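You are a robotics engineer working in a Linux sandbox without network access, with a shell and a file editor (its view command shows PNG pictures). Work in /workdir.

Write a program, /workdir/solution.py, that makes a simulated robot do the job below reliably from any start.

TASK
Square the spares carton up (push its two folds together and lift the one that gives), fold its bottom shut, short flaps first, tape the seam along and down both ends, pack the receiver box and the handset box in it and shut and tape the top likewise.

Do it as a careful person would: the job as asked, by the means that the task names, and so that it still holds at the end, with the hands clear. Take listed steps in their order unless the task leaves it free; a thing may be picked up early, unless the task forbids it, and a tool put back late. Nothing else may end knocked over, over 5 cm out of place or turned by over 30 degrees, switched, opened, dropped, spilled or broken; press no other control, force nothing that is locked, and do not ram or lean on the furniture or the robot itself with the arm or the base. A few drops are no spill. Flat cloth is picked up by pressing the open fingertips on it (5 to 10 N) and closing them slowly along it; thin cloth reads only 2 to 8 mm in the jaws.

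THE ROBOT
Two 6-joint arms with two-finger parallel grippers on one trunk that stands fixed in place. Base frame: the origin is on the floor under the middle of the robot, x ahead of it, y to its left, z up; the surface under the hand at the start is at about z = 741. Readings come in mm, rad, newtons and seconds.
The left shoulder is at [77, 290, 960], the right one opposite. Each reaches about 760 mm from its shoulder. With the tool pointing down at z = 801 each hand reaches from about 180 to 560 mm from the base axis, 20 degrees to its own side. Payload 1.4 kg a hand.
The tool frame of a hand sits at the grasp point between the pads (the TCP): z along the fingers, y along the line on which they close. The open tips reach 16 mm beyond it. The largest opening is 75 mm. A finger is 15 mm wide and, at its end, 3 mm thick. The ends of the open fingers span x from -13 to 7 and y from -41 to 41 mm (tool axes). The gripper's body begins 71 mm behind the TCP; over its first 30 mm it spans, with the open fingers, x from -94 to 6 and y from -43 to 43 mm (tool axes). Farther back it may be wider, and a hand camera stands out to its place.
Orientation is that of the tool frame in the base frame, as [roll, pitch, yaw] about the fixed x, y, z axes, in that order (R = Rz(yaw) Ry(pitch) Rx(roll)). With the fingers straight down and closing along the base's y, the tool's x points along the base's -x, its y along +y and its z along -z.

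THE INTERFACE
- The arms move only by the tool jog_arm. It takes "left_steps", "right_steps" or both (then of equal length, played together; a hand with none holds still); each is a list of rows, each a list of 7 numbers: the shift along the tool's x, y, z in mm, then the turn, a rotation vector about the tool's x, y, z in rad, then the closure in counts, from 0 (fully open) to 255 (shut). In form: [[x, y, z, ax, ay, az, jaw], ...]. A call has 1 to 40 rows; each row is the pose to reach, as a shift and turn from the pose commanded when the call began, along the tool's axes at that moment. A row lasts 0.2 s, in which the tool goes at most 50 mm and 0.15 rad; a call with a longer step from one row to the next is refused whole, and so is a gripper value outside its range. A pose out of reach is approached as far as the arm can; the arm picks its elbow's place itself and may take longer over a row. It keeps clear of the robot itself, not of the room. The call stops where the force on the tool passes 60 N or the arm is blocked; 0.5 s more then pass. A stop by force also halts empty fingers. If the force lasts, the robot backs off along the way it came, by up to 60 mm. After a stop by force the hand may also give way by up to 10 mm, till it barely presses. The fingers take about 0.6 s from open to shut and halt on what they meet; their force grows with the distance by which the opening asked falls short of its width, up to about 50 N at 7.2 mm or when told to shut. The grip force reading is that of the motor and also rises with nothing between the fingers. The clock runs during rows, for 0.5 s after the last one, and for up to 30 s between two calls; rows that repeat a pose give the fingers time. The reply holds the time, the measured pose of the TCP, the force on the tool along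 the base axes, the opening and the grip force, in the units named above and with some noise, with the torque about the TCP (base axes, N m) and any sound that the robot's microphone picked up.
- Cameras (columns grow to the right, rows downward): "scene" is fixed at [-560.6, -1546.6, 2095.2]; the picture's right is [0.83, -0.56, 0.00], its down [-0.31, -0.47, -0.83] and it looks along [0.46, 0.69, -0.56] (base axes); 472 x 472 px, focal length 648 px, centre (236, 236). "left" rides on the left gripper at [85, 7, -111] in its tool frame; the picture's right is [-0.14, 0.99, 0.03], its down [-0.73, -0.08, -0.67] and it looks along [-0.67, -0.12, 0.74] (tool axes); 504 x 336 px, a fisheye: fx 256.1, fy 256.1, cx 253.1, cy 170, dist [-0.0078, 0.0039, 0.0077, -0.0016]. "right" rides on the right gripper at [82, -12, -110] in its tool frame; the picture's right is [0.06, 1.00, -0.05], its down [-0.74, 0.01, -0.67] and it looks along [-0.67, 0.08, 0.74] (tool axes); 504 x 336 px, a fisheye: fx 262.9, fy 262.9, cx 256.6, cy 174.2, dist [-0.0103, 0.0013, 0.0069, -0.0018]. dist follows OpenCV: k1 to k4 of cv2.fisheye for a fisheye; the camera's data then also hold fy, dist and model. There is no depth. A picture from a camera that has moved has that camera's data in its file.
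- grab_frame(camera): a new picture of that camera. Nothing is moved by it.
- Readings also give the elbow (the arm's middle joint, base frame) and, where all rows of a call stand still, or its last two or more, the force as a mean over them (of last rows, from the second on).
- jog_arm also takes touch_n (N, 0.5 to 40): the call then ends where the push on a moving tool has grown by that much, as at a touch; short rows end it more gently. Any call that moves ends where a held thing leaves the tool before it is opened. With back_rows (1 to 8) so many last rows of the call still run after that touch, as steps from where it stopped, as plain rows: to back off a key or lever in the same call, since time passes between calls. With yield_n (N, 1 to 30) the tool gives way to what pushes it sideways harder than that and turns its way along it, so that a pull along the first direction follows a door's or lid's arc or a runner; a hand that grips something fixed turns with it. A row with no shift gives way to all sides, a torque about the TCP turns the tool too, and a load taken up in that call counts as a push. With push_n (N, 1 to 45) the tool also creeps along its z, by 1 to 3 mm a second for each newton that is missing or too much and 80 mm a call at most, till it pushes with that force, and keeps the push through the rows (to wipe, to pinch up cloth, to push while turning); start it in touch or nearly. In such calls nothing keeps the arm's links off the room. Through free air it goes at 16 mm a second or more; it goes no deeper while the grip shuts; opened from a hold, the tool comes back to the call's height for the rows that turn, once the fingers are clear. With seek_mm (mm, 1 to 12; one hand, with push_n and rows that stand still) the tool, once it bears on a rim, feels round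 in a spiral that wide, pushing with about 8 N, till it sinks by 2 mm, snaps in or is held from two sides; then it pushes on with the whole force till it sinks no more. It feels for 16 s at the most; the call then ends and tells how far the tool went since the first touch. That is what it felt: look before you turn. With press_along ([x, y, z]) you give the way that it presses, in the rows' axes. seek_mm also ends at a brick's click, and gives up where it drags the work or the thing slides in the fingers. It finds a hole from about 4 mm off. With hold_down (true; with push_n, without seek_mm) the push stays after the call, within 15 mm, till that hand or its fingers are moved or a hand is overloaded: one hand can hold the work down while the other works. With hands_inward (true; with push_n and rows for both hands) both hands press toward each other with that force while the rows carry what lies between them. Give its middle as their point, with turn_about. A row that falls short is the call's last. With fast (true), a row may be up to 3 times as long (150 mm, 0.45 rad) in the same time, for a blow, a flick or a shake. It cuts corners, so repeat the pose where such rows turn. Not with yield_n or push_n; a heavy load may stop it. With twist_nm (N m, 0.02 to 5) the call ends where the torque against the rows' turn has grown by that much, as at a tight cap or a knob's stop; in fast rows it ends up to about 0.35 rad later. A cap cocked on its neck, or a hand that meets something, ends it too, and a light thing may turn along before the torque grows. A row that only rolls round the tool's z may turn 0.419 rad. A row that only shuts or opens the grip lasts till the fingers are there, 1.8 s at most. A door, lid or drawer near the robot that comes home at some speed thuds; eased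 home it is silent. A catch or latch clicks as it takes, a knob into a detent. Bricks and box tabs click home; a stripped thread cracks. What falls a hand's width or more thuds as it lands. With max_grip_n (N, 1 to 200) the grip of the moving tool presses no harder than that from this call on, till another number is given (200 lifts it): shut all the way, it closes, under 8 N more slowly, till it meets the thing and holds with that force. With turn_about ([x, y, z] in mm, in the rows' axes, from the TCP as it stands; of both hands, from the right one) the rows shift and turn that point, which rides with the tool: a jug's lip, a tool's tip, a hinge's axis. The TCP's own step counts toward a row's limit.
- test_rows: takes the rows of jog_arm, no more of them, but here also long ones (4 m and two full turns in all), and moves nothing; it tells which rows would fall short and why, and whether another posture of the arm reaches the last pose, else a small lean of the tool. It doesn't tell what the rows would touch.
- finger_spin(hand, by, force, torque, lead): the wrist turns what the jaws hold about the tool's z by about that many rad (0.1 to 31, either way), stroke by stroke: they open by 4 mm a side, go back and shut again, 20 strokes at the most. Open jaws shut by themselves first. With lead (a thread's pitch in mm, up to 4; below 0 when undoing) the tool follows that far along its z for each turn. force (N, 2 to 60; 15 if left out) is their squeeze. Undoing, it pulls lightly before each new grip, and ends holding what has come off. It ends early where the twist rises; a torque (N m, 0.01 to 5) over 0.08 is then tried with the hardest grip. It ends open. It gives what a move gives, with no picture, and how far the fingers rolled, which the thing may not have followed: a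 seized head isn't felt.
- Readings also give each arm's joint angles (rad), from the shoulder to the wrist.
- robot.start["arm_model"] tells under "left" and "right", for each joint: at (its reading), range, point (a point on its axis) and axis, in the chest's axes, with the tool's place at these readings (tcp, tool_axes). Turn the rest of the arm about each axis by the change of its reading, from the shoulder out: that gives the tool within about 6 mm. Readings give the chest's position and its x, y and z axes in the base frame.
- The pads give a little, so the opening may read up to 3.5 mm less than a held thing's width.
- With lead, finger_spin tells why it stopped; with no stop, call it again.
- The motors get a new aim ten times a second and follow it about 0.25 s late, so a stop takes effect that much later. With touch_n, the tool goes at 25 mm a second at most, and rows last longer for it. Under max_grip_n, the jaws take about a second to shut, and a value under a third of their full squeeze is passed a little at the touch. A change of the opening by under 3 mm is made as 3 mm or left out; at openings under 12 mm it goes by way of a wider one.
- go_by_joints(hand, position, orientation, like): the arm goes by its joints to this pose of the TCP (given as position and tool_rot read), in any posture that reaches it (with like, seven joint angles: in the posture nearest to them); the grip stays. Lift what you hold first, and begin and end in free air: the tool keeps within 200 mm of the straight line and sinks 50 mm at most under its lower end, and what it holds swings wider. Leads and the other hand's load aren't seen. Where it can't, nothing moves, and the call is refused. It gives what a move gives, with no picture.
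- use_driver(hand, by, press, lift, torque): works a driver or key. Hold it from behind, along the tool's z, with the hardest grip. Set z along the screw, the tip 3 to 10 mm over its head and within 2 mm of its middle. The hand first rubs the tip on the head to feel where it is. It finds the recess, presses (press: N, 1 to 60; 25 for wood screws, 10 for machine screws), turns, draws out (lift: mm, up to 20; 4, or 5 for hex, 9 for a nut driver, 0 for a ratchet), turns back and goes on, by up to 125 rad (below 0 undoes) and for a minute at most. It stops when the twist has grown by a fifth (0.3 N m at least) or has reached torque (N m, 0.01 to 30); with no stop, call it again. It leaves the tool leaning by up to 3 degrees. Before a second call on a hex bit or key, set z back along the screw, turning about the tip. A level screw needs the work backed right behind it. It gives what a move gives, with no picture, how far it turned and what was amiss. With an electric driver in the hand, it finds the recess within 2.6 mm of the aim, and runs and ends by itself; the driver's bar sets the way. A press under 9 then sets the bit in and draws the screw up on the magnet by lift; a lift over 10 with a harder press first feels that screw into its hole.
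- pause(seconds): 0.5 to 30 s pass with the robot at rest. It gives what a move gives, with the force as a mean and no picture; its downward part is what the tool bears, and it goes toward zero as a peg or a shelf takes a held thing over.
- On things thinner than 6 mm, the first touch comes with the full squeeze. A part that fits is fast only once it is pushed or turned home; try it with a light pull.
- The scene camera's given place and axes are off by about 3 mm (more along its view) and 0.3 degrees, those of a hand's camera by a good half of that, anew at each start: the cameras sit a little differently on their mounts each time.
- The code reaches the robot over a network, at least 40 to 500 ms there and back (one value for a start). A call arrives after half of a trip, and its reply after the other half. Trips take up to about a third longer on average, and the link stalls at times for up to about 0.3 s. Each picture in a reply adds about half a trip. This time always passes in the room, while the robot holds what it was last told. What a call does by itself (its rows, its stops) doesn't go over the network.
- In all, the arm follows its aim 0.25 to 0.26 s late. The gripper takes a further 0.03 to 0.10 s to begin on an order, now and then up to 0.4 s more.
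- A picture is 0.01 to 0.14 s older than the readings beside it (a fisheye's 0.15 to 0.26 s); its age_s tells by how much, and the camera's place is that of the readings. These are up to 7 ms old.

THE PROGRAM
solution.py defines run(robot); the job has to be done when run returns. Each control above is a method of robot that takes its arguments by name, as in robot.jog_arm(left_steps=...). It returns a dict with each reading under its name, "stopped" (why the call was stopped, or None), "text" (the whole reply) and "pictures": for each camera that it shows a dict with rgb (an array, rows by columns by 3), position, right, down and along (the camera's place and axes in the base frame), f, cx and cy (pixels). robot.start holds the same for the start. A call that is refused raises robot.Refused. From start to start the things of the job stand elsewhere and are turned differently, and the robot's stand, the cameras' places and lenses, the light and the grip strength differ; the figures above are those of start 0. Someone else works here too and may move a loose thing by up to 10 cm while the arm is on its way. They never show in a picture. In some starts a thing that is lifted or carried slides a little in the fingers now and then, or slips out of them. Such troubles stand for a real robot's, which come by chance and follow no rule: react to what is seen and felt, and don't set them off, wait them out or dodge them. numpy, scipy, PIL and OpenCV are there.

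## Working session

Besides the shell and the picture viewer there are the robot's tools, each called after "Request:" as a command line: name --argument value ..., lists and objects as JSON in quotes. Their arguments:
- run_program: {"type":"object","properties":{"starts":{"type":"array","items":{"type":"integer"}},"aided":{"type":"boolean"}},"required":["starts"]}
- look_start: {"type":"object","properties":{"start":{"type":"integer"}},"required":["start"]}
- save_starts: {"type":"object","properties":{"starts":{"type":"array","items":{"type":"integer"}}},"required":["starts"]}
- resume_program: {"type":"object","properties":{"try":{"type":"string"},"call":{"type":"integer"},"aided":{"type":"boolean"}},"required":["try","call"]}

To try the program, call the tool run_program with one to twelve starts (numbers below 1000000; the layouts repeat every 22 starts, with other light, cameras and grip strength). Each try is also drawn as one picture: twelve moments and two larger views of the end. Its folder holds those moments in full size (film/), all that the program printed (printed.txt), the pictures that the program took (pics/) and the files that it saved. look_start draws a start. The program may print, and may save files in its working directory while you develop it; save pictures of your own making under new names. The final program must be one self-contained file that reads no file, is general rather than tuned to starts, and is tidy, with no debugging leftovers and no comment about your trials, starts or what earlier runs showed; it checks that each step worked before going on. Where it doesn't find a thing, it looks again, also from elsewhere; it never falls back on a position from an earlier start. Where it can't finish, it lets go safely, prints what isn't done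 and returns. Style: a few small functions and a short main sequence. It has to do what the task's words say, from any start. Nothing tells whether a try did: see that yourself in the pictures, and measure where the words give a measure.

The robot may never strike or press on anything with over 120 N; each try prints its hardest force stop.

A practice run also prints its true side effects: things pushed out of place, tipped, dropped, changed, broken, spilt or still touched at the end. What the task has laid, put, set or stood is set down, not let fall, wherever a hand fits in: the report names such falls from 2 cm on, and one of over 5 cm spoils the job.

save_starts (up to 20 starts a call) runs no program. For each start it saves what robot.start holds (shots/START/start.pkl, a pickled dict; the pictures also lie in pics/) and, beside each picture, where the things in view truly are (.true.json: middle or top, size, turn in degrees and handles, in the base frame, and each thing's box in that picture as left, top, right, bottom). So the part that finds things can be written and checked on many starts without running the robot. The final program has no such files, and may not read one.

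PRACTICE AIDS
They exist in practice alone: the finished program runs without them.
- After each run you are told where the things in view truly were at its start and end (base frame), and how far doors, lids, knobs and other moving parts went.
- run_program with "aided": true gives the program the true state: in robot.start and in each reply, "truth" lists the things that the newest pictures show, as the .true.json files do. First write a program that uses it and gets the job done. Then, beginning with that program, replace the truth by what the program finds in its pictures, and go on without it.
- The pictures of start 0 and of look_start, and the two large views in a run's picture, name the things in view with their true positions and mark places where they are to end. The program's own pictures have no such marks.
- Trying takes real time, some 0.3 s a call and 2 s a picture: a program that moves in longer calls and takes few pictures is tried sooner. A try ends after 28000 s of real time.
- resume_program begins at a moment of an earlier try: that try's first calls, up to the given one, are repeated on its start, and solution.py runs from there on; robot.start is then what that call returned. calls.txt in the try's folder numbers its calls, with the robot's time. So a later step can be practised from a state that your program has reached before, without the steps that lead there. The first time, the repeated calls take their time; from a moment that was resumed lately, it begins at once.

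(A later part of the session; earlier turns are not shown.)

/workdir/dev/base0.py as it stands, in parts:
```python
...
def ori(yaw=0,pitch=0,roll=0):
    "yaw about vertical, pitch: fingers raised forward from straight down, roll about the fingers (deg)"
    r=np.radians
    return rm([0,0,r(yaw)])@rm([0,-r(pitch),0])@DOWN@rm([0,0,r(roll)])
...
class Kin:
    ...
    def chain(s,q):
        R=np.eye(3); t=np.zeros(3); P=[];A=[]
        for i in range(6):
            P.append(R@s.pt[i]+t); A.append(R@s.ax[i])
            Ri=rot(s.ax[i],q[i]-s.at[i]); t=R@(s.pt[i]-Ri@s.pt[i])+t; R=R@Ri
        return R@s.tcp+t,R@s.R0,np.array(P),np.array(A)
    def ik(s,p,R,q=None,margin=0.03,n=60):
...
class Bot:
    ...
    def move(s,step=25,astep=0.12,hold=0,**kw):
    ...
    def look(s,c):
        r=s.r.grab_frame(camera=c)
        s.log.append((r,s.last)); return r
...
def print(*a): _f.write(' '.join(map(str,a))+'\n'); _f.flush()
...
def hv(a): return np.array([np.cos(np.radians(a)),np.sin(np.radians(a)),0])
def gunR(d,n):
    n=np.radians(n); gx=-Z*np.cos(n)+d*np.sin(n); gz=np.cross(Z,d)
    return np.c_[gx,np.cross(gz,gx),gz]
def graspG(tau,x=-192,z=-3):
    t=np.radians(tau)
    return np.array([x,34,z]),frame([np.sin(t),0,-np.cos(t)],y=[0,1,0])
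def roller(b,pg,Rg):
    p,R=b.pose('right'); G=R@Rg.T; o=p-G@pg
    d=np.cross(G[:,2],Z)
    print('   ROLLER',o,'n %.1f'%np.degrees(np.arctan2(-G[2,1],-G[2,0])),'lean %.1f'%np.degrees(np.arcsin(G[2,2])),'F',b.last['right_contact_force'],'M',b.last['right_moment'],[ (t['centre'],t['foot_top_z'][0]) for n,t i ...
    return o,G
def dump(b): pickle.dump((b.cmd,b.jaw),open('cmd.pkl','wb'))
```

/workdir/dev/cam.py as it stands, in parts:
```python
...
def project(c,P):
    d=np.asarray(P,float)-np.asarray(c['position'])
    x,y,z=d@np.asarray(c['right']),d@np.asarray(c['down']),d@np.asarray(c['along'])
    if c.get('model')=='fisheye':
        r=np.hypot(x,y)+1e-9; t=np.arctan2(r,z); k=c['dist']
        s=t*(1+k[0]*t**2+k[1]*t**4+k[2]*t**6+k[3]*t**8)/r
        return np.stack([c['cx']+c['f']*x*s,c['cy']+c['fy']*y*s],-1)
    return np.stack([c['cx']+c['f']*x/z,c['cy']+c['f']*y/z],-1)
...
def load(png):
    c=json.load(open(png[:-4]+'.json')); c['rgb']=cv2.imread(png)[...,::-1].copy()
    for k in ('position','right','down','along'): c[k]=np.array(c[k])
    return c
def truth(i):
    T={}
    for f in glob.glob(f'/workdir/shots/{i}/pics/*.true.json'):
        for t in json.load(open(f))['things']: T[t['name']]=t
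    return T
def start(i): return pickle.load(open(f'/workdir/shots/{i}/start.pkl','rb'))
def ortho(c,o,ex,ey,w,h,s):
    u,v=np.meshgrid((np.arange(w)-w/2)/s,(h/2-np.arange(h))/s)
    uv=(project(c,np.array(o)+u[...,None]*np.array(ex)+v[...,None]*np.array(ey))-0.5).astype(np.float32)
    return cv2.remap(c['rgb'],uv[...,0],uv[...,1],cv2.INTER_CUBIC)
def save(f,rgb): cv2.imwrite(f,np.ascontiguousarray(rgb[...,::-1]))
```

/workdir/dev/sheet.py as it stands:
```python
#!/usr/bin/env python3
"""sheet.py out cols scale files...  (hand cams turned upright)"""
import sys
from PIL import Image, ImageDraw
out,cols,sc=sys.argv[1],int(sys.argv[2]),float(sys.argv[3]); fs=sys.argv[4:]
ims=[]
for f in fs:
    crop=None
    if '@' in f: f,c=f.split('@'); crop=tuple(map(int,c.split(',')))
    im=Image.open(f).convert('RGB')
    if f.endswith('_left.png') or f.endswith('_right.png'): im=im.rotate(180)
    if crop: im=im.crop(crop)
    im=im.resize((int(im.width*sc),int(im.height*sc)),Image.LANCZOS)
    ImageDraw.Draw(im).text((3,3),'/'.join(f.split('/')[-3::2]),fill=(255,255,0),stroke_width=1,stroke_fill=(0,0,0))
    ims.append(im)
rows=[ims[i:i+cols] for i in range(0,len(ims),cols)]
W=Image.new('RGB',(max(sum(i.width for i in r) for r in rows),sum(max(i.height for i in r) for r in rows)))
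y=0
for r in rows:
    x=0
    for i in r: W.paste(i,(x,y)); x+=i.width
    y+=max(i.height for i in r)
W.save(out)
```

View /workdir/v/a.png

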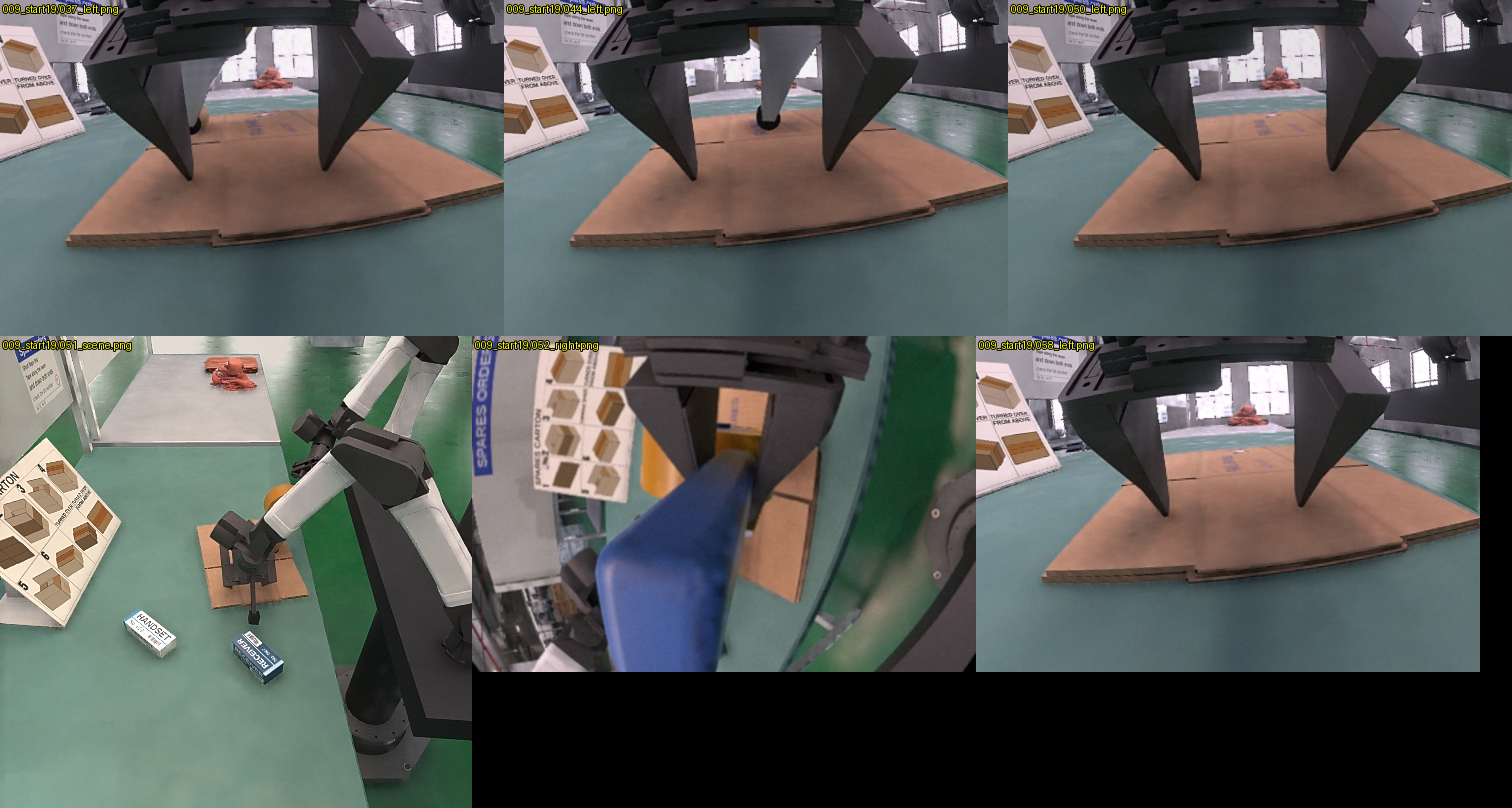

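```bash
cd /workdir/dev && cat >> base0.py <<'EOF'
KJ=np.array([80,80,80,10,10,10.])*1000
def qnow(b,h): return np.array(b.last[h+'_joint angles'])[[0,1,3,4,5,6]]
def loaded(b,h,p,R,loads):
    "pose to command so that the tool rests at p,R while exerting forces (point,force)"
    k=b.kin[h]; q,e=k.ik(p,R,qnow(b,h)); _,_,P,A=k.chain(q)
    if e>1: print('UNREACH',p,q,e)
    tau=sum(np.cross(A,pt-P)@f for pt,f in loads)
    p0,R0=k.chain(q)[:2]; p1,R1=k.chain(q+tau/KJ)[:2]
    return p+p1-p0,R1@R0.T@R
REC=[]
_mv=Bot.move
def _move(s,**kw):
    r=_mv(s,**kw); REC.append((dict(s.cmd),dict(s.jaw),{k:v for k,v in s.last.items() if k!='pictures'})); pickle.dump(REC,open('rec.pkl','wb')); return r
Bot.move=_move
def gunto(b,o,G,pg,Rg,F=(0,0,0),**kw):
    b.move(right=loaded(b,'right',o+G@pg,G@Rg,[(o+G@[-125,45,0],Z*4.),(o,np.array(F,float))]),**kw); print('   ROLLER want',o,F); return roller(b,pg,Rg)
EOF
cat base0.py > ../solution.py; cat >> ../solution.py <<'EOF'
def run(robot):
    b=Bot(robot)
    pg,Rg=graspG(40)
    R=Rot.from_matrix([[-0.69,  0.66,  0.29],[ 0.48,  0.12,  0.87],[ 0.54,  0.74, -0.4 ]]).as_matrix(); p=np.array([ 445.77,  -88.46, 1063.41])
    b.cmd={'left':(np.array([450.,70,745]),ori(-80,15)),'right':(p,R)}; b.jaw={'left':0,'right':255}
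    b.move(left=([450,70,790],ori(-80,15)))
    b.move(left=([440,70,790],ori(-80,30)))
    p=np.array([440,70,760.]); b.move(left=loaded(b,'left',p,ori(-80,30),[(p,-15*Z)]))
    d=hv(190); G=gunR(d,-40); o=np.array([545,-80,766.])
    gunto(b,o+20*Z,G,pg,Rg)
    for f in (0,4,8): gunto(b,o,G,pg,Rg,-f*Z,step=10)
    b.look('left')
    for s in range(20,121,20):
        gunto(b,o+d*s,G,pg,Rg,-8*Z,step=5)
        if s in(60,120): b.look('left')
    b.look('scene'); b.look('right')
    for z in (0,20,40):
        gunto(b,o+d*120+z*Z,G,pg,Rg,step=5)
    b.look('left')
EOF
```

```text
(no output)
```

Request:
resume_program --try "008_start19" --call 22 --aided true

```text
start 19: the program ran to its end; ended at 73 s after 22 calls; force stops 0; side effects: sp carton left top is still touched; sp gun is still touched; picture: runs/010_start19/film.png
truly, at the start (base frame, mm): spares carton middle [430.0, 17.0, 743.0], turned -74.0 degrees; receiver box middle [424.0, 266.0, 758.0], turned -47.0 degrees; spares carton inside top [387.0, 5.0, 814.0], turned -74.0 degrees; handset box middle [661.0, 218.0, 755.0], turned 143.0 degrees; blue tape gun middle [503.0, -358.0, 770.0], turned 2.0 degrees; spares carton left bottom flap middle [343.0, 24.0, 749.0], turned to 0.0 degrees (shut 90.0, open 0.0); spares carton left wall middle [422.0, 46.0, 749.0], turned to 2.0 degrees (shut 90.0, open 0.0); spares carton front bottom flap middle [347.0, -6.0, 743.0], turned to 0.0 degrees (shut 90.0, open 0.0); spares carton left top flap middle [501.0, 68.0, 749.0], turned to 0.0 degrees (shut 90.0, open 0.0); spares carton right bottom flap middle [397.0, -169.0, 745.0], turned to -0.0 degrees (shut 90.0, open 0.0); spares carton back bottom flap middle [385.0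, -141.0, 751.0], turned to 0.0 degrees (shut 90.0, open 0.0); spares carton front top flap middle [513.0, 41.0, 743.0], turned to 0.0 degrees (shut 90.0, open 0.0); spares carton back wall middle [468.0, -118.0, 751.0], turned to 178.0 degrees (shut 90.0, open 0.0)
truly, at the end (base frame, mm): spares carton middle [433.0, 16.0, 743.0], turned -75.0 degrees; receiver box middle [424.0, 266.0, 758.0], turned -47.0 degrees; spares carton inside top [390.0, 4.0, 814.0], turned -75.0 degrees; handset box middle [661.0, 218.0, 755.0], turned 143.0 degrees; spares carton left wall middle [425.0, 45.0, 749.0], turned to 2.0 degrees (shut 90.0, open 0.0); blue tape gun middle [373.0, -111.0, 939.0], turned 7.0 degrees; spares carton left top flap middle [504.0, 67.0, 749.0], turned to 0.2 degrees (shut 90.0, open 0.0); spares carton front top flap middle [516.0, 39.0, 743.0], turned to 0.1 degrees (shut 90.0, open 0.0); spares carton left bottom flap middle [345.0, 23.0, 749.0], turned to 0.0 degrees (shut 90.0, open 0.0); spares carton front bottom flap middle [350.0, -7.0, 743.0], turned to 0.0 degrees (shut 90.0, open 0.0); spares carton back wall middle [470.0, -119.0, 751.0], turned to 178.0 degrees (shut 90.0, open 0.0); spares carton back top flap middle [553.0, -96.0, 751.0], turned to 0.5 degrees (shut 90.0, open 0.0); spares carton back bottom flap middle [387.0, -142.0, 752.0], turned to 0.0 degrees (shut 90.0, open 0.0)
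truly, parts that move: spares carton left bottom flap turns from 90 (shut) to 0 (open) degrees: 0 at the start, 0 to 0 on the way, 0 at the end; spares carton left wall turns from 90 (shut) to 0 (open) degrees: 2 at the start, 2 to 2 on the way, 2 at the end; spares carton front bottom flap turns from 90 (shut) to 0 (open) degrees: 0 at the start, 0 to 0 on the way, 0 at the end; spares carton left top flap turns from 90 (shut) to 0 (open) degrees: 0 at the start, 0 to 0.4 on the way, 0.2 at the end; spares carton right bottom flap turns from 90 (shut) to 0 (open) degrees: -0 at the start, -0 to -0 on the way, -0 at the end; spares carton back bottom flap turns from 90 (shut) to 0 (open) degrees: 0 at the start, 0 to 0 on the way, 0 at the end; spares carton front top flap turns from 90 (shut) to 0 (open) degrees: 0 at the start, 0 to 0.1 on the way, 0.1 at the end; spares carton back wall turns from 90 (shut) to 0 (open) degrees: 178 at the start, 178 to 178 on the way, 178 at the end
```

```bash
cd /workdir; R=$(ls -d runs/* | tail -1); grep "ROLLER\|TEXT\|UNRE" $R/log.txt | sed 's/ M \[.*//' | paste - -; F=($(ls $R/pics/*.png | tail -n 6)); dev/sheet.py v/a.png 3 1 ${F[1]} ${F[2]} ${F[5]}
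```

```text
   ROLLER want [545. -80. 786.] (0, 0, 0)	   ROLLER [541.31 -78.34 787.19] n -39.3 lean -0.0 F [0.6, -0.3, -2.5]
   ROLLER want [545. -80. 766.] [0. 0. 0.]	   ROLLER [543.05 -79.63 768.59] n -39.3 lean -0.0 F [-0.6, 0.2, -1.6]
   ROLLER want [545. -80. 766.] [-0. -0. -4.]	   ROLLER [541.81 -81.18 765.48] n -38.9 lean 0.1 F [-1.9, 0.2, 1.2]
   ROLLER want [545. -80. 766.] [-0. -0. -8.]	   ROLLER [540.97 -81.51 763.43] n -38.6 lean 0.2 F [-2.3, 0.0, 5.2]
   ROLLER want [525.3  -83.47 766.  ] [-0. -0. -8.]	   ROLLER [528.11 -82.59 763.7 ] n -39.8 lean 0.3 F [2.5, 0.3, 2.7]
   ROLLER want [505.61 -86.95 766.  ] [-0. -0. -8.]	   ROLLER [509.58 -87.71 763.72] n -39.9 lean 0.4 F [1.9, 1.1, 2.8]
   ROLLER want [485.91 -90.42 766.  ] [-0. -0. -8.]	   ROLLER [489.76 -90.86 763.83] n -40.1 lean 0.5 F [2.4, -0.5, 2.9]
   ROLLER want [466.22 -93.89 766.  ] [-0. -0. -8.]	   ROLLER [469.73 -95.73 763.94] n -39.8 lean 0.5 F [3.4, 0.7, 2.3]
   ROLLER want [446.52 -97.36 766.  ] [-0. -0. -8.]	   ROLLER [ 449.58 -100.93  764.04] n -39.6 lean 0.6 F [2.7, 0.9, 2.8]
   ROLLER want [ 426.82 -100.84  766.  ] [-0. -0. -8.]	   ROLLER [ 429.12 -104.49  764.2 ] n -39.5 lean 0.7 F [2.2, 0.9, 2.1]
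   ROLLER want [ 426.82 -100.84  766.  ] (0, 0, 0)	   ROLLER [ 429.22 -101.6   767.11] n -40.5 lean 0.3 F [-1.4, 0.3, -3.7]
   ROLLER want [ 426.82 -100.84  786.  ] (0, 0, 0)	   ROLLER [ 421.27 -102.1   778.11] n -38.6 lean 0.1 F [1.0, 0.3, -6.9]
   ROLLER want [ 426.82 -100.84  806.  ] (0, 0, 0)	   ROLLER [ 420.85 -101.89  798.45] n -38.5 lean 0.0 F [-0.6, 1.2, -5.6]
```

View /workdir/v/a.png

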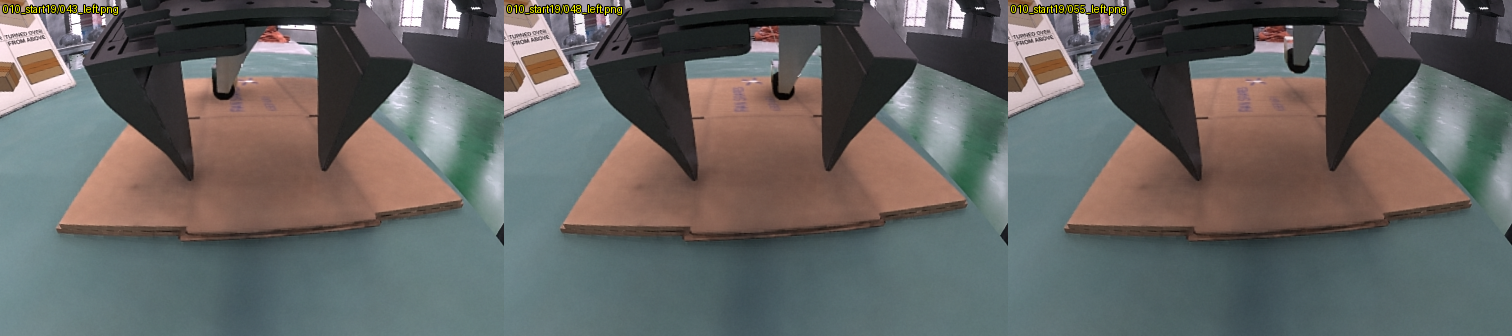

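```bash
cd /workdir/dev && cat base0.py > ../solution.py; cat >> ../solution.py <<'EOF'
def run(robot):
    b=Bot(robot)
    pg,Rg=graspG(40)
    R=Rot.from_matrix([[-0.69,  0.66,  0.29],[ 0.48,  0.12,  0.87],[ 0.54,  0.74, -0.4 ]]).as_matrix(); p=np.array([ 445.77,  -88.46, 1063.41])
    b.cmd={'left':(np.array([450.,70,745]),ori(-80,15)),'right':(p,R)}; b.jaw={'left':0,'right':255}
    b.move(left=([450,70,790],ori(-80,15)))
    b.move(left=([430,112,790],ori(-75,30)))
    p=np.array([430,112,760.]); b.move(left=loaded(b,'left',p,ori(-75,30),[(p,-15*Z)]))
    d=hv(195); G=gunR(d,-40); o=np.array([440,45,764.])
    gunto(b,o+20*Z,G,pg,Rg)
    for f in (0,8): gunto(b,o,G,pg,Rg,-f*Z,step=10)
    for s in range(20,101,20):
        gunto(b,o+d*s,G,pg,Rg,-8*Z,step=5)
        if s in(40,100): b.look('left')
    for z in (0,20,40):
        gunto(b,o+d*100+z*Z,G,pg,Rg,step=5)
    b.look('left'); b.look('scene')
EOF
```

```text
(no output)
```

Request:
resume_program --try "008_start19" --call 22 --aided true

```text
start 19: the program ran to its end; ended at 73 s after 18 calls; force stops 0; side effects: sp carton left is still touched; sp gun is still touched; picture: runs/011_start19/film.png
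truly, at the start (base frame, mm): spares carton middle [430.0, 17.0, 743.0], turned -74.0 degrees; receiver box middle [424.0, 266.0, 758.0], turned -47.0 degrees; spares carton inside top [387.0, 5.0, 814.0], turned -74.0 degrees; handset box middle [661.0, 218.0, 755.0], turned 143.0 degrees; blue tape gun middle [503.0, -358.0, 770.0], turned 2.0 degrees; spares carton left bottom flap middle [343.0, 24.0, 749.0], turned to 0.0 degrees (shut 90.0, open 0.0); spares carton left wall middle [422.0, 46.0, 749.0], turned to 2.0 degrees (shut 90.0, open 0.0); spares carton front bottom flap middle [347.0, -6.0, 743.0], turned to 0.0 degrees (shut 90.0, open 0.0); spares carton left top flap middle [501.0, 68.0, 749.0], turned to 0.0 degrees (shut 90.0, open 0.0); spares carton right bottom flap middle [397.0, -169.0, 745.0], turned to -0.0 degrees (shut 90.0, open 0.0); spares carton back bottom flap middle [385.0, -141.0, 751.0], turned to 0.0 degrees (shut 90.0, open 0.0); spares carton front top flap middle [513.0, 41.0, 743.0], turned to 0.0 degrees (shut 90.0, open 0.0); spares carton back wall middle [468.0, -118.0, 751.0], turned to 178.0 degrees (shut 90.0, open 0.0)
truly, at the end (base frame, mm): spares carton middle [433.0, 16.0, 743.0], turned -75.0 degrees; receiver box middle [424.0, 266.0, 758.0], turned -47.0 degrees; spares carton inside top [390.0, 4.0, 814.0], turned -75.0 degrees; handset box middle [661.0, 218.0, 755.0], turned 143.0 degrees; blue tape gun middle [291.0, 2.0, 934.0], turned 12.0 degrees; spares carton left wall middle [425.0, 45.0, 749.0], turned to 2.1 degrees (shut 90.0, open 0.0); spares carton left top flap middle [505.0, 66.0, 749.0], turned to 0.1 degrees (shut 90.0, open 0.0); spares carton left bottom flap middle [346.0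, 23.0, 749.0], turned to 0.2 degrees (shut 90.0, open 0.0); spares carton front top flap middle [516.0, 38.0, 743.0], turned to 0.1 degrees (shut 90.0, open 0.0); spares carton front bottom flap middle [350.0, -7.0, 743.0], turned to -0.0 degrees (shut 90.0, open 0.0); spares carton back wall middle [470.0, -119.0, 751.0], turned to 178.0 degrees (shut 90.0, open 0.0); spares carton back top flap middle [553.0, -97.0, 751.0], turned to 0.0 degrees (shut 90.0, open 0.0); spares carton back bottom flap middle [387.0, -142.0, 752.0], turned to 0.0 degrees (shut 90.0, open 0.0)
truly, parts that move: spares carton left bottom flap turns from 90 (shut) to 0 (open) degrees: 0 at the start, 0 to 0.3 on the way, 0.2 at the end; spares carton left wall turns from 90 (shut) to 0 (open) degrees: 2 at the start, 2 to 2.1 on the way, 2.1 at the end; spares carton front bottom flap turns from 90 (shut) to 0 (open) degrees: 0 at the start, 0 to 0 on the way, -0 at the end; spares carton left top flap turns from 90 (shut) to 0 (open) degrees: 0 at the start, 0 to 0.4 on the way, 0.1 at the end; spares carton right bottom flap turns from 90 (shut) to 0 (open) degrees: -0 at the start, -0 to -0 on the way, -0 at the end; spares carton back bottom flap turns from 90 (shut) to 0 (open) degrees: 0 at the start, 0 to 0 on the way, 0 at the end; spares carton front top flap turns from 90 (shut) to 0 (open) degrees: 0 at the start, 0 to 0.1 on the way, 0.1 at the end; spares carton back wall turns from 90 (shut) to 0 (open) degrees: 178 at the start, 178 to 178 on the way, 178 at the end
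```

```bash
cd /workdir; R=$(ls -d runs/* | tail -1); grep "ROLLER\|TEXT\|UNRE" $R/log.txt | sed 's/ M \[.*//' | paste - -; F=($(ls $R/pics/*.png | tail -n 4)); dev/sheet.py v/a.png 3 1 ${F[@]:0:3}
```

```text
   ROLLER want [440.  45. 784.] (0, 0, 0)	   ROLLER [441.12  42.26 787.18] n -40.0 lean -0.2 F [0.1, -1.2, -4.3]
   ROLLER want [440.  45. 764.] [0. 0. 0.]	   ROLLER [441.58  41.93 766.55] n -39.7 lean -0.1 F [0.8, -0.3, -1.5]
   ROLLER want [440.  45. 764.] [-0. -0. -8.]	   ROLLER [439.03  40.07 762.37] n -39.2 lean 0.4 F [-1.0, -1.9, 5.2]
   ROLLER want [420.68  39.82 764.  ] [-0. -0. -8.]	   ROLLER [427.79  36.95 762.58] n -40.5 lean 0.6 F [4.1, 1.1, 2.3]
   ROLLER want [401.36  34.65 764.  ] [-0. -0. -8.]	   ROLLER [406.56  32.01 762.31] n -40.3 lean 0.6 F [0.7, 0.0, 3.8]
   ROLLER want [382.04  29.47 764.  ] [-0. -0. -8.]	   ROLLER [387.18  25.49 762.45] n -40.2 lean 0.8 F [2.4, 0.7, 2.4]
   ROLLER want [362.73  24.29 764.  ] [-0. -0. -8.]	   ROLLER [368.32  21.74 762.19] n -40.4 lean 0.6 F [2.0, 0.0, 3.4]
   ROLLER want [343.41  19.12 764.  ] [-0. -0. -8.]	   ROLLER [347.74  14.25 762.55] n -40.3 lean 0.8 F [3.2, 1.6, 2.6]
   ROLLER want [343.41  19.12 764.  ] (0, 0, 0)	   ROLLER [344.74  17.97 765.87] n -40.2 lean -0.0 F [-1.8, -0.3, -1.6]
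   ROLLER want [343.41  19.12 784.  ] (0, 0, 0)	   ROLLER [338.05  14.71 777.04] n -38.9 lean 0.3 F [-0.4, -0.6, -6.2]
   ROLLER want [343.41  19.12 804.  ] (0, 0, 0)	   ROLLER [338.44  15.11 795.46] n -38.8 lean 0.4 F [-0.2, 0.4, -6.3]
```

View /workdir/v/a.png

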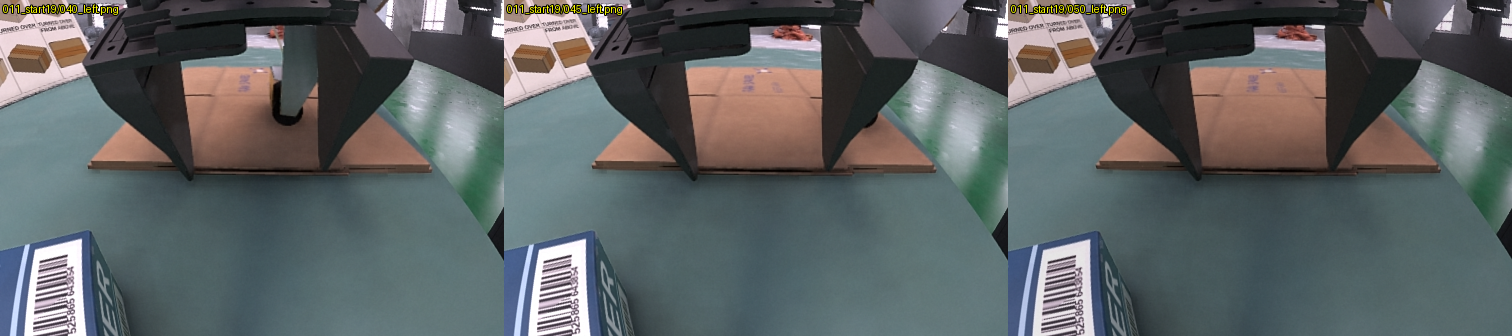

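```bash
cd /workdir/dev
python3 -c "
from cam import *
out=[]
for i in range(22):
    T=truth(i); z=T['receiver box']['foot_top_z'][0]; c=start(i)['pictures']['scene']
    s=0.27
    im=ortho(c,[520,-150,z],[0,-1,0],[1,0,0],380,290,s)
    P=lambda x,y:(int(190-(y+150)*s),int(145-(x-520)*s))
    for y in (300,-300): cv2.circle(im,P(60,y),4,(255,0,0),-1); cv2.circle(im,P(60,y),int(500*s),(255,0,0),1)
    for x in (300,400,500,600,700): cv2.line(im,P(x,-15),P(x,15),(255,255,0),1)
    cv2.putText(im,str(i),(5,20),0,0.7,(255,255,0),2)
    out.append(im)
out+= [np.zeros_like(out[0])]*3
save('../v/a.png',np.vstack([np.hstack(out[k:k+5]) for k in range(0,25,5)]))
"
```

```text
(no output)
```

View /workdir/v/a.png

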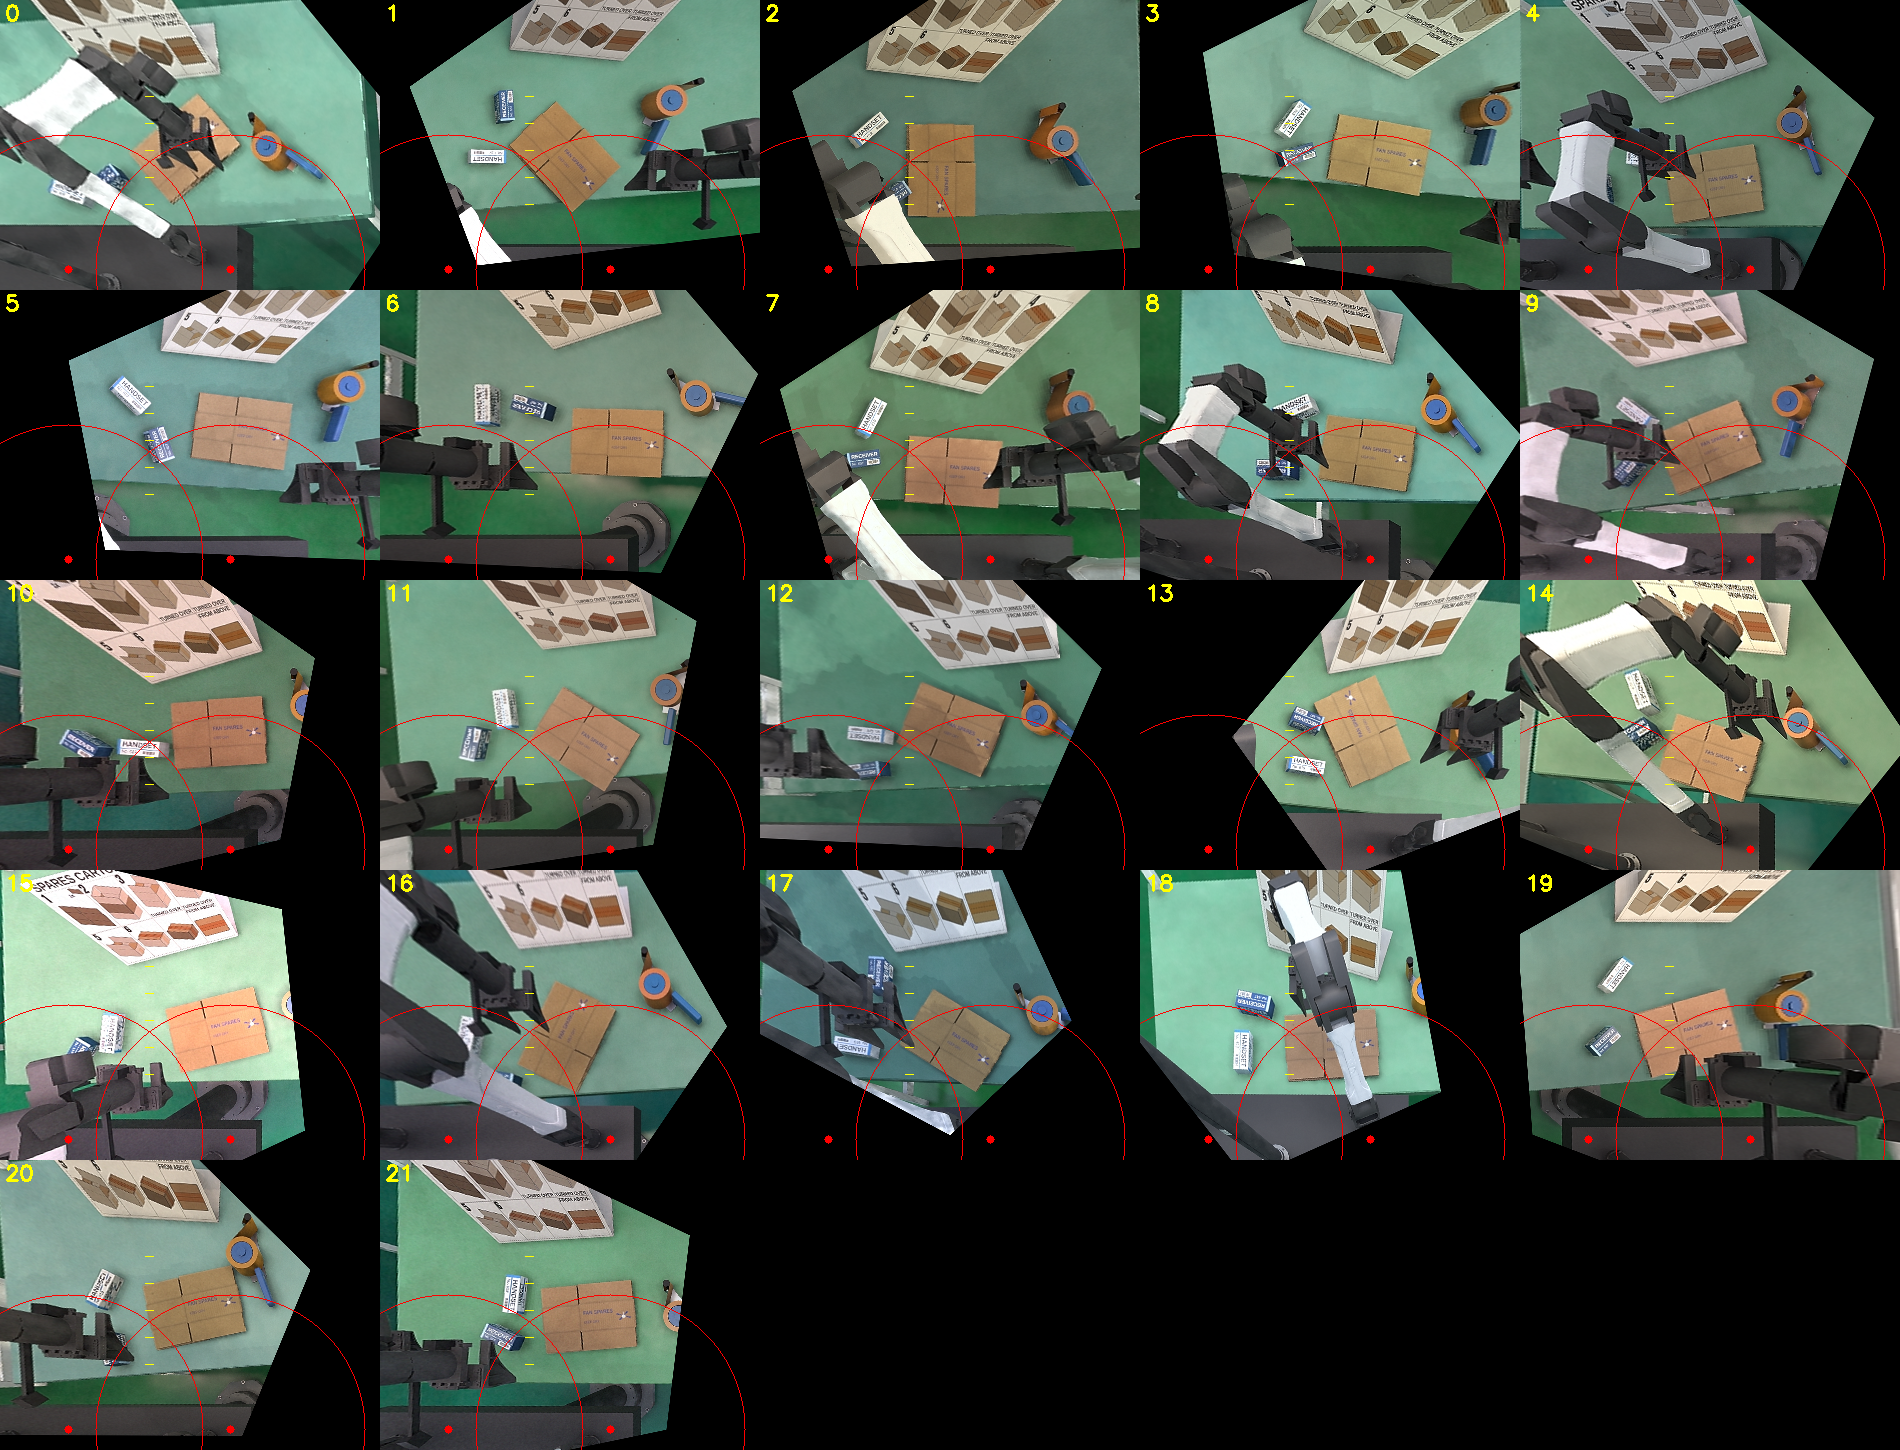

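Request:
save_starts --starts '[22,27,35,44,49,57]'

```text
shots/22: start.pkl, pics/000_scene.true.json, pics/000_right.true.json, pics/000_left.true.json
shots/27: start.pkl, pics/000_scene.true.json, pics/000_right.true.json, pics/000_left.true.json
shots/35: start.pkl, pics/000_scene.true.json, pics/000_right.true.json, pics/000_left.true.json
shots/44: start.pkl, pics/000_scene.true.json, pics/000_right.true.json, pics/000_left.true.json
shots/49: start.pkl, pics/000_scene.true.json, pics/000_right.true.json, pics/000_left.true.json
shots/57: start.pkl, pics/000_scene.true.json, pics/000_right.true.json, pics/000_left.true.json
```

```bash
cd /workdir/dev && python3 -c "
from cam import *
for i in (0,22,44,5,27,49,13,35,57):
    T=truth(i); print(i,[(T[n]['centre'],T[n]['yaw'],T[n]['size'][0]) for n in ['spares carton','receiver box','handset box','blue tape gun'] if n in T], start(i)['pictures']['scene']['position'],start(i)['pictures']['scene']['f'])
"
```

```text
0 [([463.0, -87.0, 743.0], -50.0, 200.0), ([378.0, 126.0, 759.0], 130.0, 113.0), ([335.0, 259.0, 756.0], -109.0, 132.0), ([470.0, -513.0, 770.0], 56.0, 307.0)] [ -560.6 -1546.6  2095.2] 648.4
22 [([463.0, -87.0, 743.0], -50.0, 200.0), ([378.0, 126.0, 759.0], 130.0, 113.0), ([335.0, 259.0, 756.0], -109.0, 132.0), ([470.0, -513.0, 770.0], 56.0, 307.0)] [ 119.1  638.4 1369.9] 510.2
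44 [([463.0, -87.0, 743.0], -50.0, 200.0), ([378.0, 126.0, 759.0], 130.0, 113.0), ([335.0, 259.0, 756.0], -109.0, 132.0), ([470.0, -513.0, 770.0], 56.0, 307.0)] [ 185.8 -566.9 1506.1] 520.2
5 [([544.0, -252.0, 740.0], -98.0, 200.0), ([484.0, -12.0, 757.0], 19.0, 123.0), ([663.0, 89.0, 754.0], -134.0, 144.0)] [ 393.1  513.3 1694. ] 616.3
27 [([544.0, -252.0, 740.0], -98.0, 200.0), ([484.0, -12.0, 757.0], 19.0, 123.0), ([663.0, 89.0, 754.0], -134.0, 144.0)] [ 182.3 -779.5 1443.7] 443.5
49 [([544.0, -252.0, 740.0], -98.0, 200.0), ([484.0, -12.0, 757.0], 19.0, 123.0), ([663.0, 89.0, 754.0], -134.0, 144.0)] [ 330.2  592.6 1593.6] 626.3
13 [([424.0, -281.0, 746.0], 25.0, 200.0), ([518.0, -39.0, 761.0], 68.0, 109.0), ([356.0, -39.0, 758.0], -100.0, 128.0), ([443.0, -619.0, 773.0], 30.0, 307.0)] [ -22.   348.7 1618.1] 648.4
35 [([424.0, -281.0, 746.0], 25.0, 200.0), ([518.0, -39.0, 761.0], 68.0, 109.0), ([356.0, -39.0, 758.0], -100.0, 128.0), ([443.0, -619.0, 773.0], 30.0, 307.0)] [ 419.6 -894.1 1389.6] 396.4
57 [([424.0, -281.0, 746.0], 25.0, 200.0), ([518.0, -39.0, 761.0], 68.0, 109.0), ([356.0, -39.0, 758.0], -100.0, 128.0), ([443.0, -619.0, 773.0], 30.0, 307.0)] [-256.2  514.3 1826.7] 648.4
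```

```bash
cd /workdir/dev && cat > camerr.py <<'EOF'
from cam import *
from scipy.spatial.transform import Rotation as Rot
from scipy.optimize import least_squares
import itertools
np.set_printoptions(precision=1,suppress=True,linewidth=200)
S=np.array(list(itertools.product((-.5,.5),repeat=3)))
def corners(t,T):
    Rz=lambda a:Rot.from_euler('z',a,degrees=True).as_matrix()
    if t['name'] in('receiver box','handset box','blue tape gun'): return np.array(t['centre'])+(S*t['size'])@Rz(t['yaw']).T
    if 'flap' in t['name']:
        a=np.degrees(np.arctan2(t['axis'][1],t['axis'][0])); L=128 if ('left' in t['name'] or 'right' in t['name']) else 194
        return np.array(t['centre'])+(S*[L,70,3.5])@Rz(a).T
def fit(c,things):
    obs=[(corners(t,things),t['box']) for t in things if 'box' in t and t['name'] in('receiver box','handset box','spares carton left bottom flap','spares carton back bottom flap')]
    def res(x):
        R=Rot.from_rotvec(np.radians(x[:3])).as_matrix(); d=dict(c); d['position']=c['position']+x[3:]
        for k in('right','down','along'): d[k]=R@c[k]
        o=[]
        for P,b in obs:
            uv=project(d,P); o+=list(np.r_[uv.min(0),uv.max(0)]-b)
        return np.r_[o,x[3:]/10]
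    r=least_squares(res,np.zeros(6),loss='cauchy',f_scale=1.5)
    return r.x,np.median(abs(r.fun)),len(obs)
if __name__=='__main__':
  for i in list(range(22)):
    s=start(i); o=[]
    for h in('left','right'):
        th=json.load(open(f'../shots/{i}/pics/000_{h}.true.json'))['things']
        x,e,n=fit(s['pictures'][h],th); o+=[h,x,'%.1f'%e,n]
    print(i,*o)
EOF
python3 camerr.py
```

```text
0 left [ 2.9  4.4 -0.  21.4  6.9  4.6] 0.7 4 right [ 1.7  2.   1.9 13.7  3.   3.4] 1.3 4
1 left [-0.3 -1.3  1.7 -6.2 -1.7  0.2] 0.3 4 right [ 2.  -2.3 -1.7 -4.8  4.7 -3. ] 0.5 4
2 left [ 0.1  0.  -2.2  2.  -3.6 -1.7] 0.2 1 right [-1.8 -1.4  1.7 -1.7 -0.4  0.2] 0.2 2
3 left [ -4.1  -4.1   1.3  -3.3  11.8 -11.7] 1.1 4 right [-0.4 -1.4  1.7  3.1 -2.4 -8.9] 0.4 4
4 left [ -1.9  -2.9   1.6 -12.2   1.7 -21.8] 0.9 4 right [-0.8 -1.6  2.  -7.5  3.8 -7.8] 0.8 4
5 left [-0.5  2.8 -2.3  3.2 -2.3  5.8] 0.7 4 right [  0.6   2.2   1.    0.1 -12.5  -3.6] 0.7 3
6 left [-1.1 -1.4  1.1  6.4  6.4  1.7] 0.6 3 right [-3.5  2.9  1.7  7.2 -7.9  2.3] 0.8 3
7 left [-0.7 -0.6  1.8 -3.2  4.5  0.3] 1.1 4 right [  3.   -0.6   1.3  -2.1 -16.7 -20.6] 0.9 4
8 left [  2.2   0.2  -3.2  12.7 -10.6  -7.4] 1.1 4 right [  2.8  -1.2  -0.9   2.   -9.2 -18.3] 0.9 4
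9 left [ 0.7  1.9 -1.   4.9  0.1  4.4] 0.5 4 right [-2.9  0.9  0.3  1.6 13.4 -1.2] 1.0 4
10 left [ 2.2 -2.5  2.3  6.1 -2.9 -1.6] 0.3 2 right [-1.8  1.5  1.2  4.4 -4.8 -1.4] 0.6 4
11 left [-0.4  0.2  2.2 12.8 -3.6  2.4] 0.9 4 right [-0.6  0.3  2.3  9.2 -9.4 -9.8] 0.6 4
12 left [-1.  -0.6  0.4  3.  -8.1 -0.6] 0.8 4 right [  0.7  -2.9   1.1  -5.5  -2.4 -10.4] 0.7 4
13 left [-3.1  2.5  5.7 16.9  4.3  6.2] 0.9 4 right [ 2.4 -0.2 -4.7 -3.   4.8 -1.3] 0.5 4
14 left [ 2.5  2.3 -1.2  6.6  1.8  0.5] 0.7 4 right [-4.5 -4.   1.8 -3.4 18.7 -2.7] 0.8 4
15 left [ 0.6  0.2 -1.6  5.5  2.1  0.5] 0.4 4 right [ 2.9 -0.6  1.5  0.7 -2.5 -3.5] 0.8 4
16 left [-2.  -0.4 -1.3  3.  -1.1 -1.8] 0.5 4 right [ -0.2   0.3   4.   -1.2 -12.4 -12. ] 0.5 4
17 left [ 0.8 -2.4 -0.5 -8.7 -2.2 -0.7] 0.6 4 right [ -1.5   0.2   1.4   0.6  -7.7 -10.4] 0.3 3
18 left [-1.3  3.7 -1.1 42.5  0.6  0.6] 1.4 4 right [ -0.1  -0.7  -0.5 -10.1  -1.6 -12.6] 1.3 4
19 left [ -0.1   1.5   3.6   4.5 -11.1  10.2] 0.7 4 right [ 0.4 -0.5 -0.5  4.3 -3.1 -6. ] 0.5 4
20 left [ -1.6   0.6  -1.    9.8  -7.2 -17.3] 0.8 4 right [  0.5  -2.4  -2.4  -5.5   2.8 -12.3] 0.7 4
21 left [ 1.   0.9  1.8  5.8 -7.4  6.9] 0.7 4 right [-4.3  1.4  1.6 -1.7 -7.9 -3.6] 1.1 4
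```

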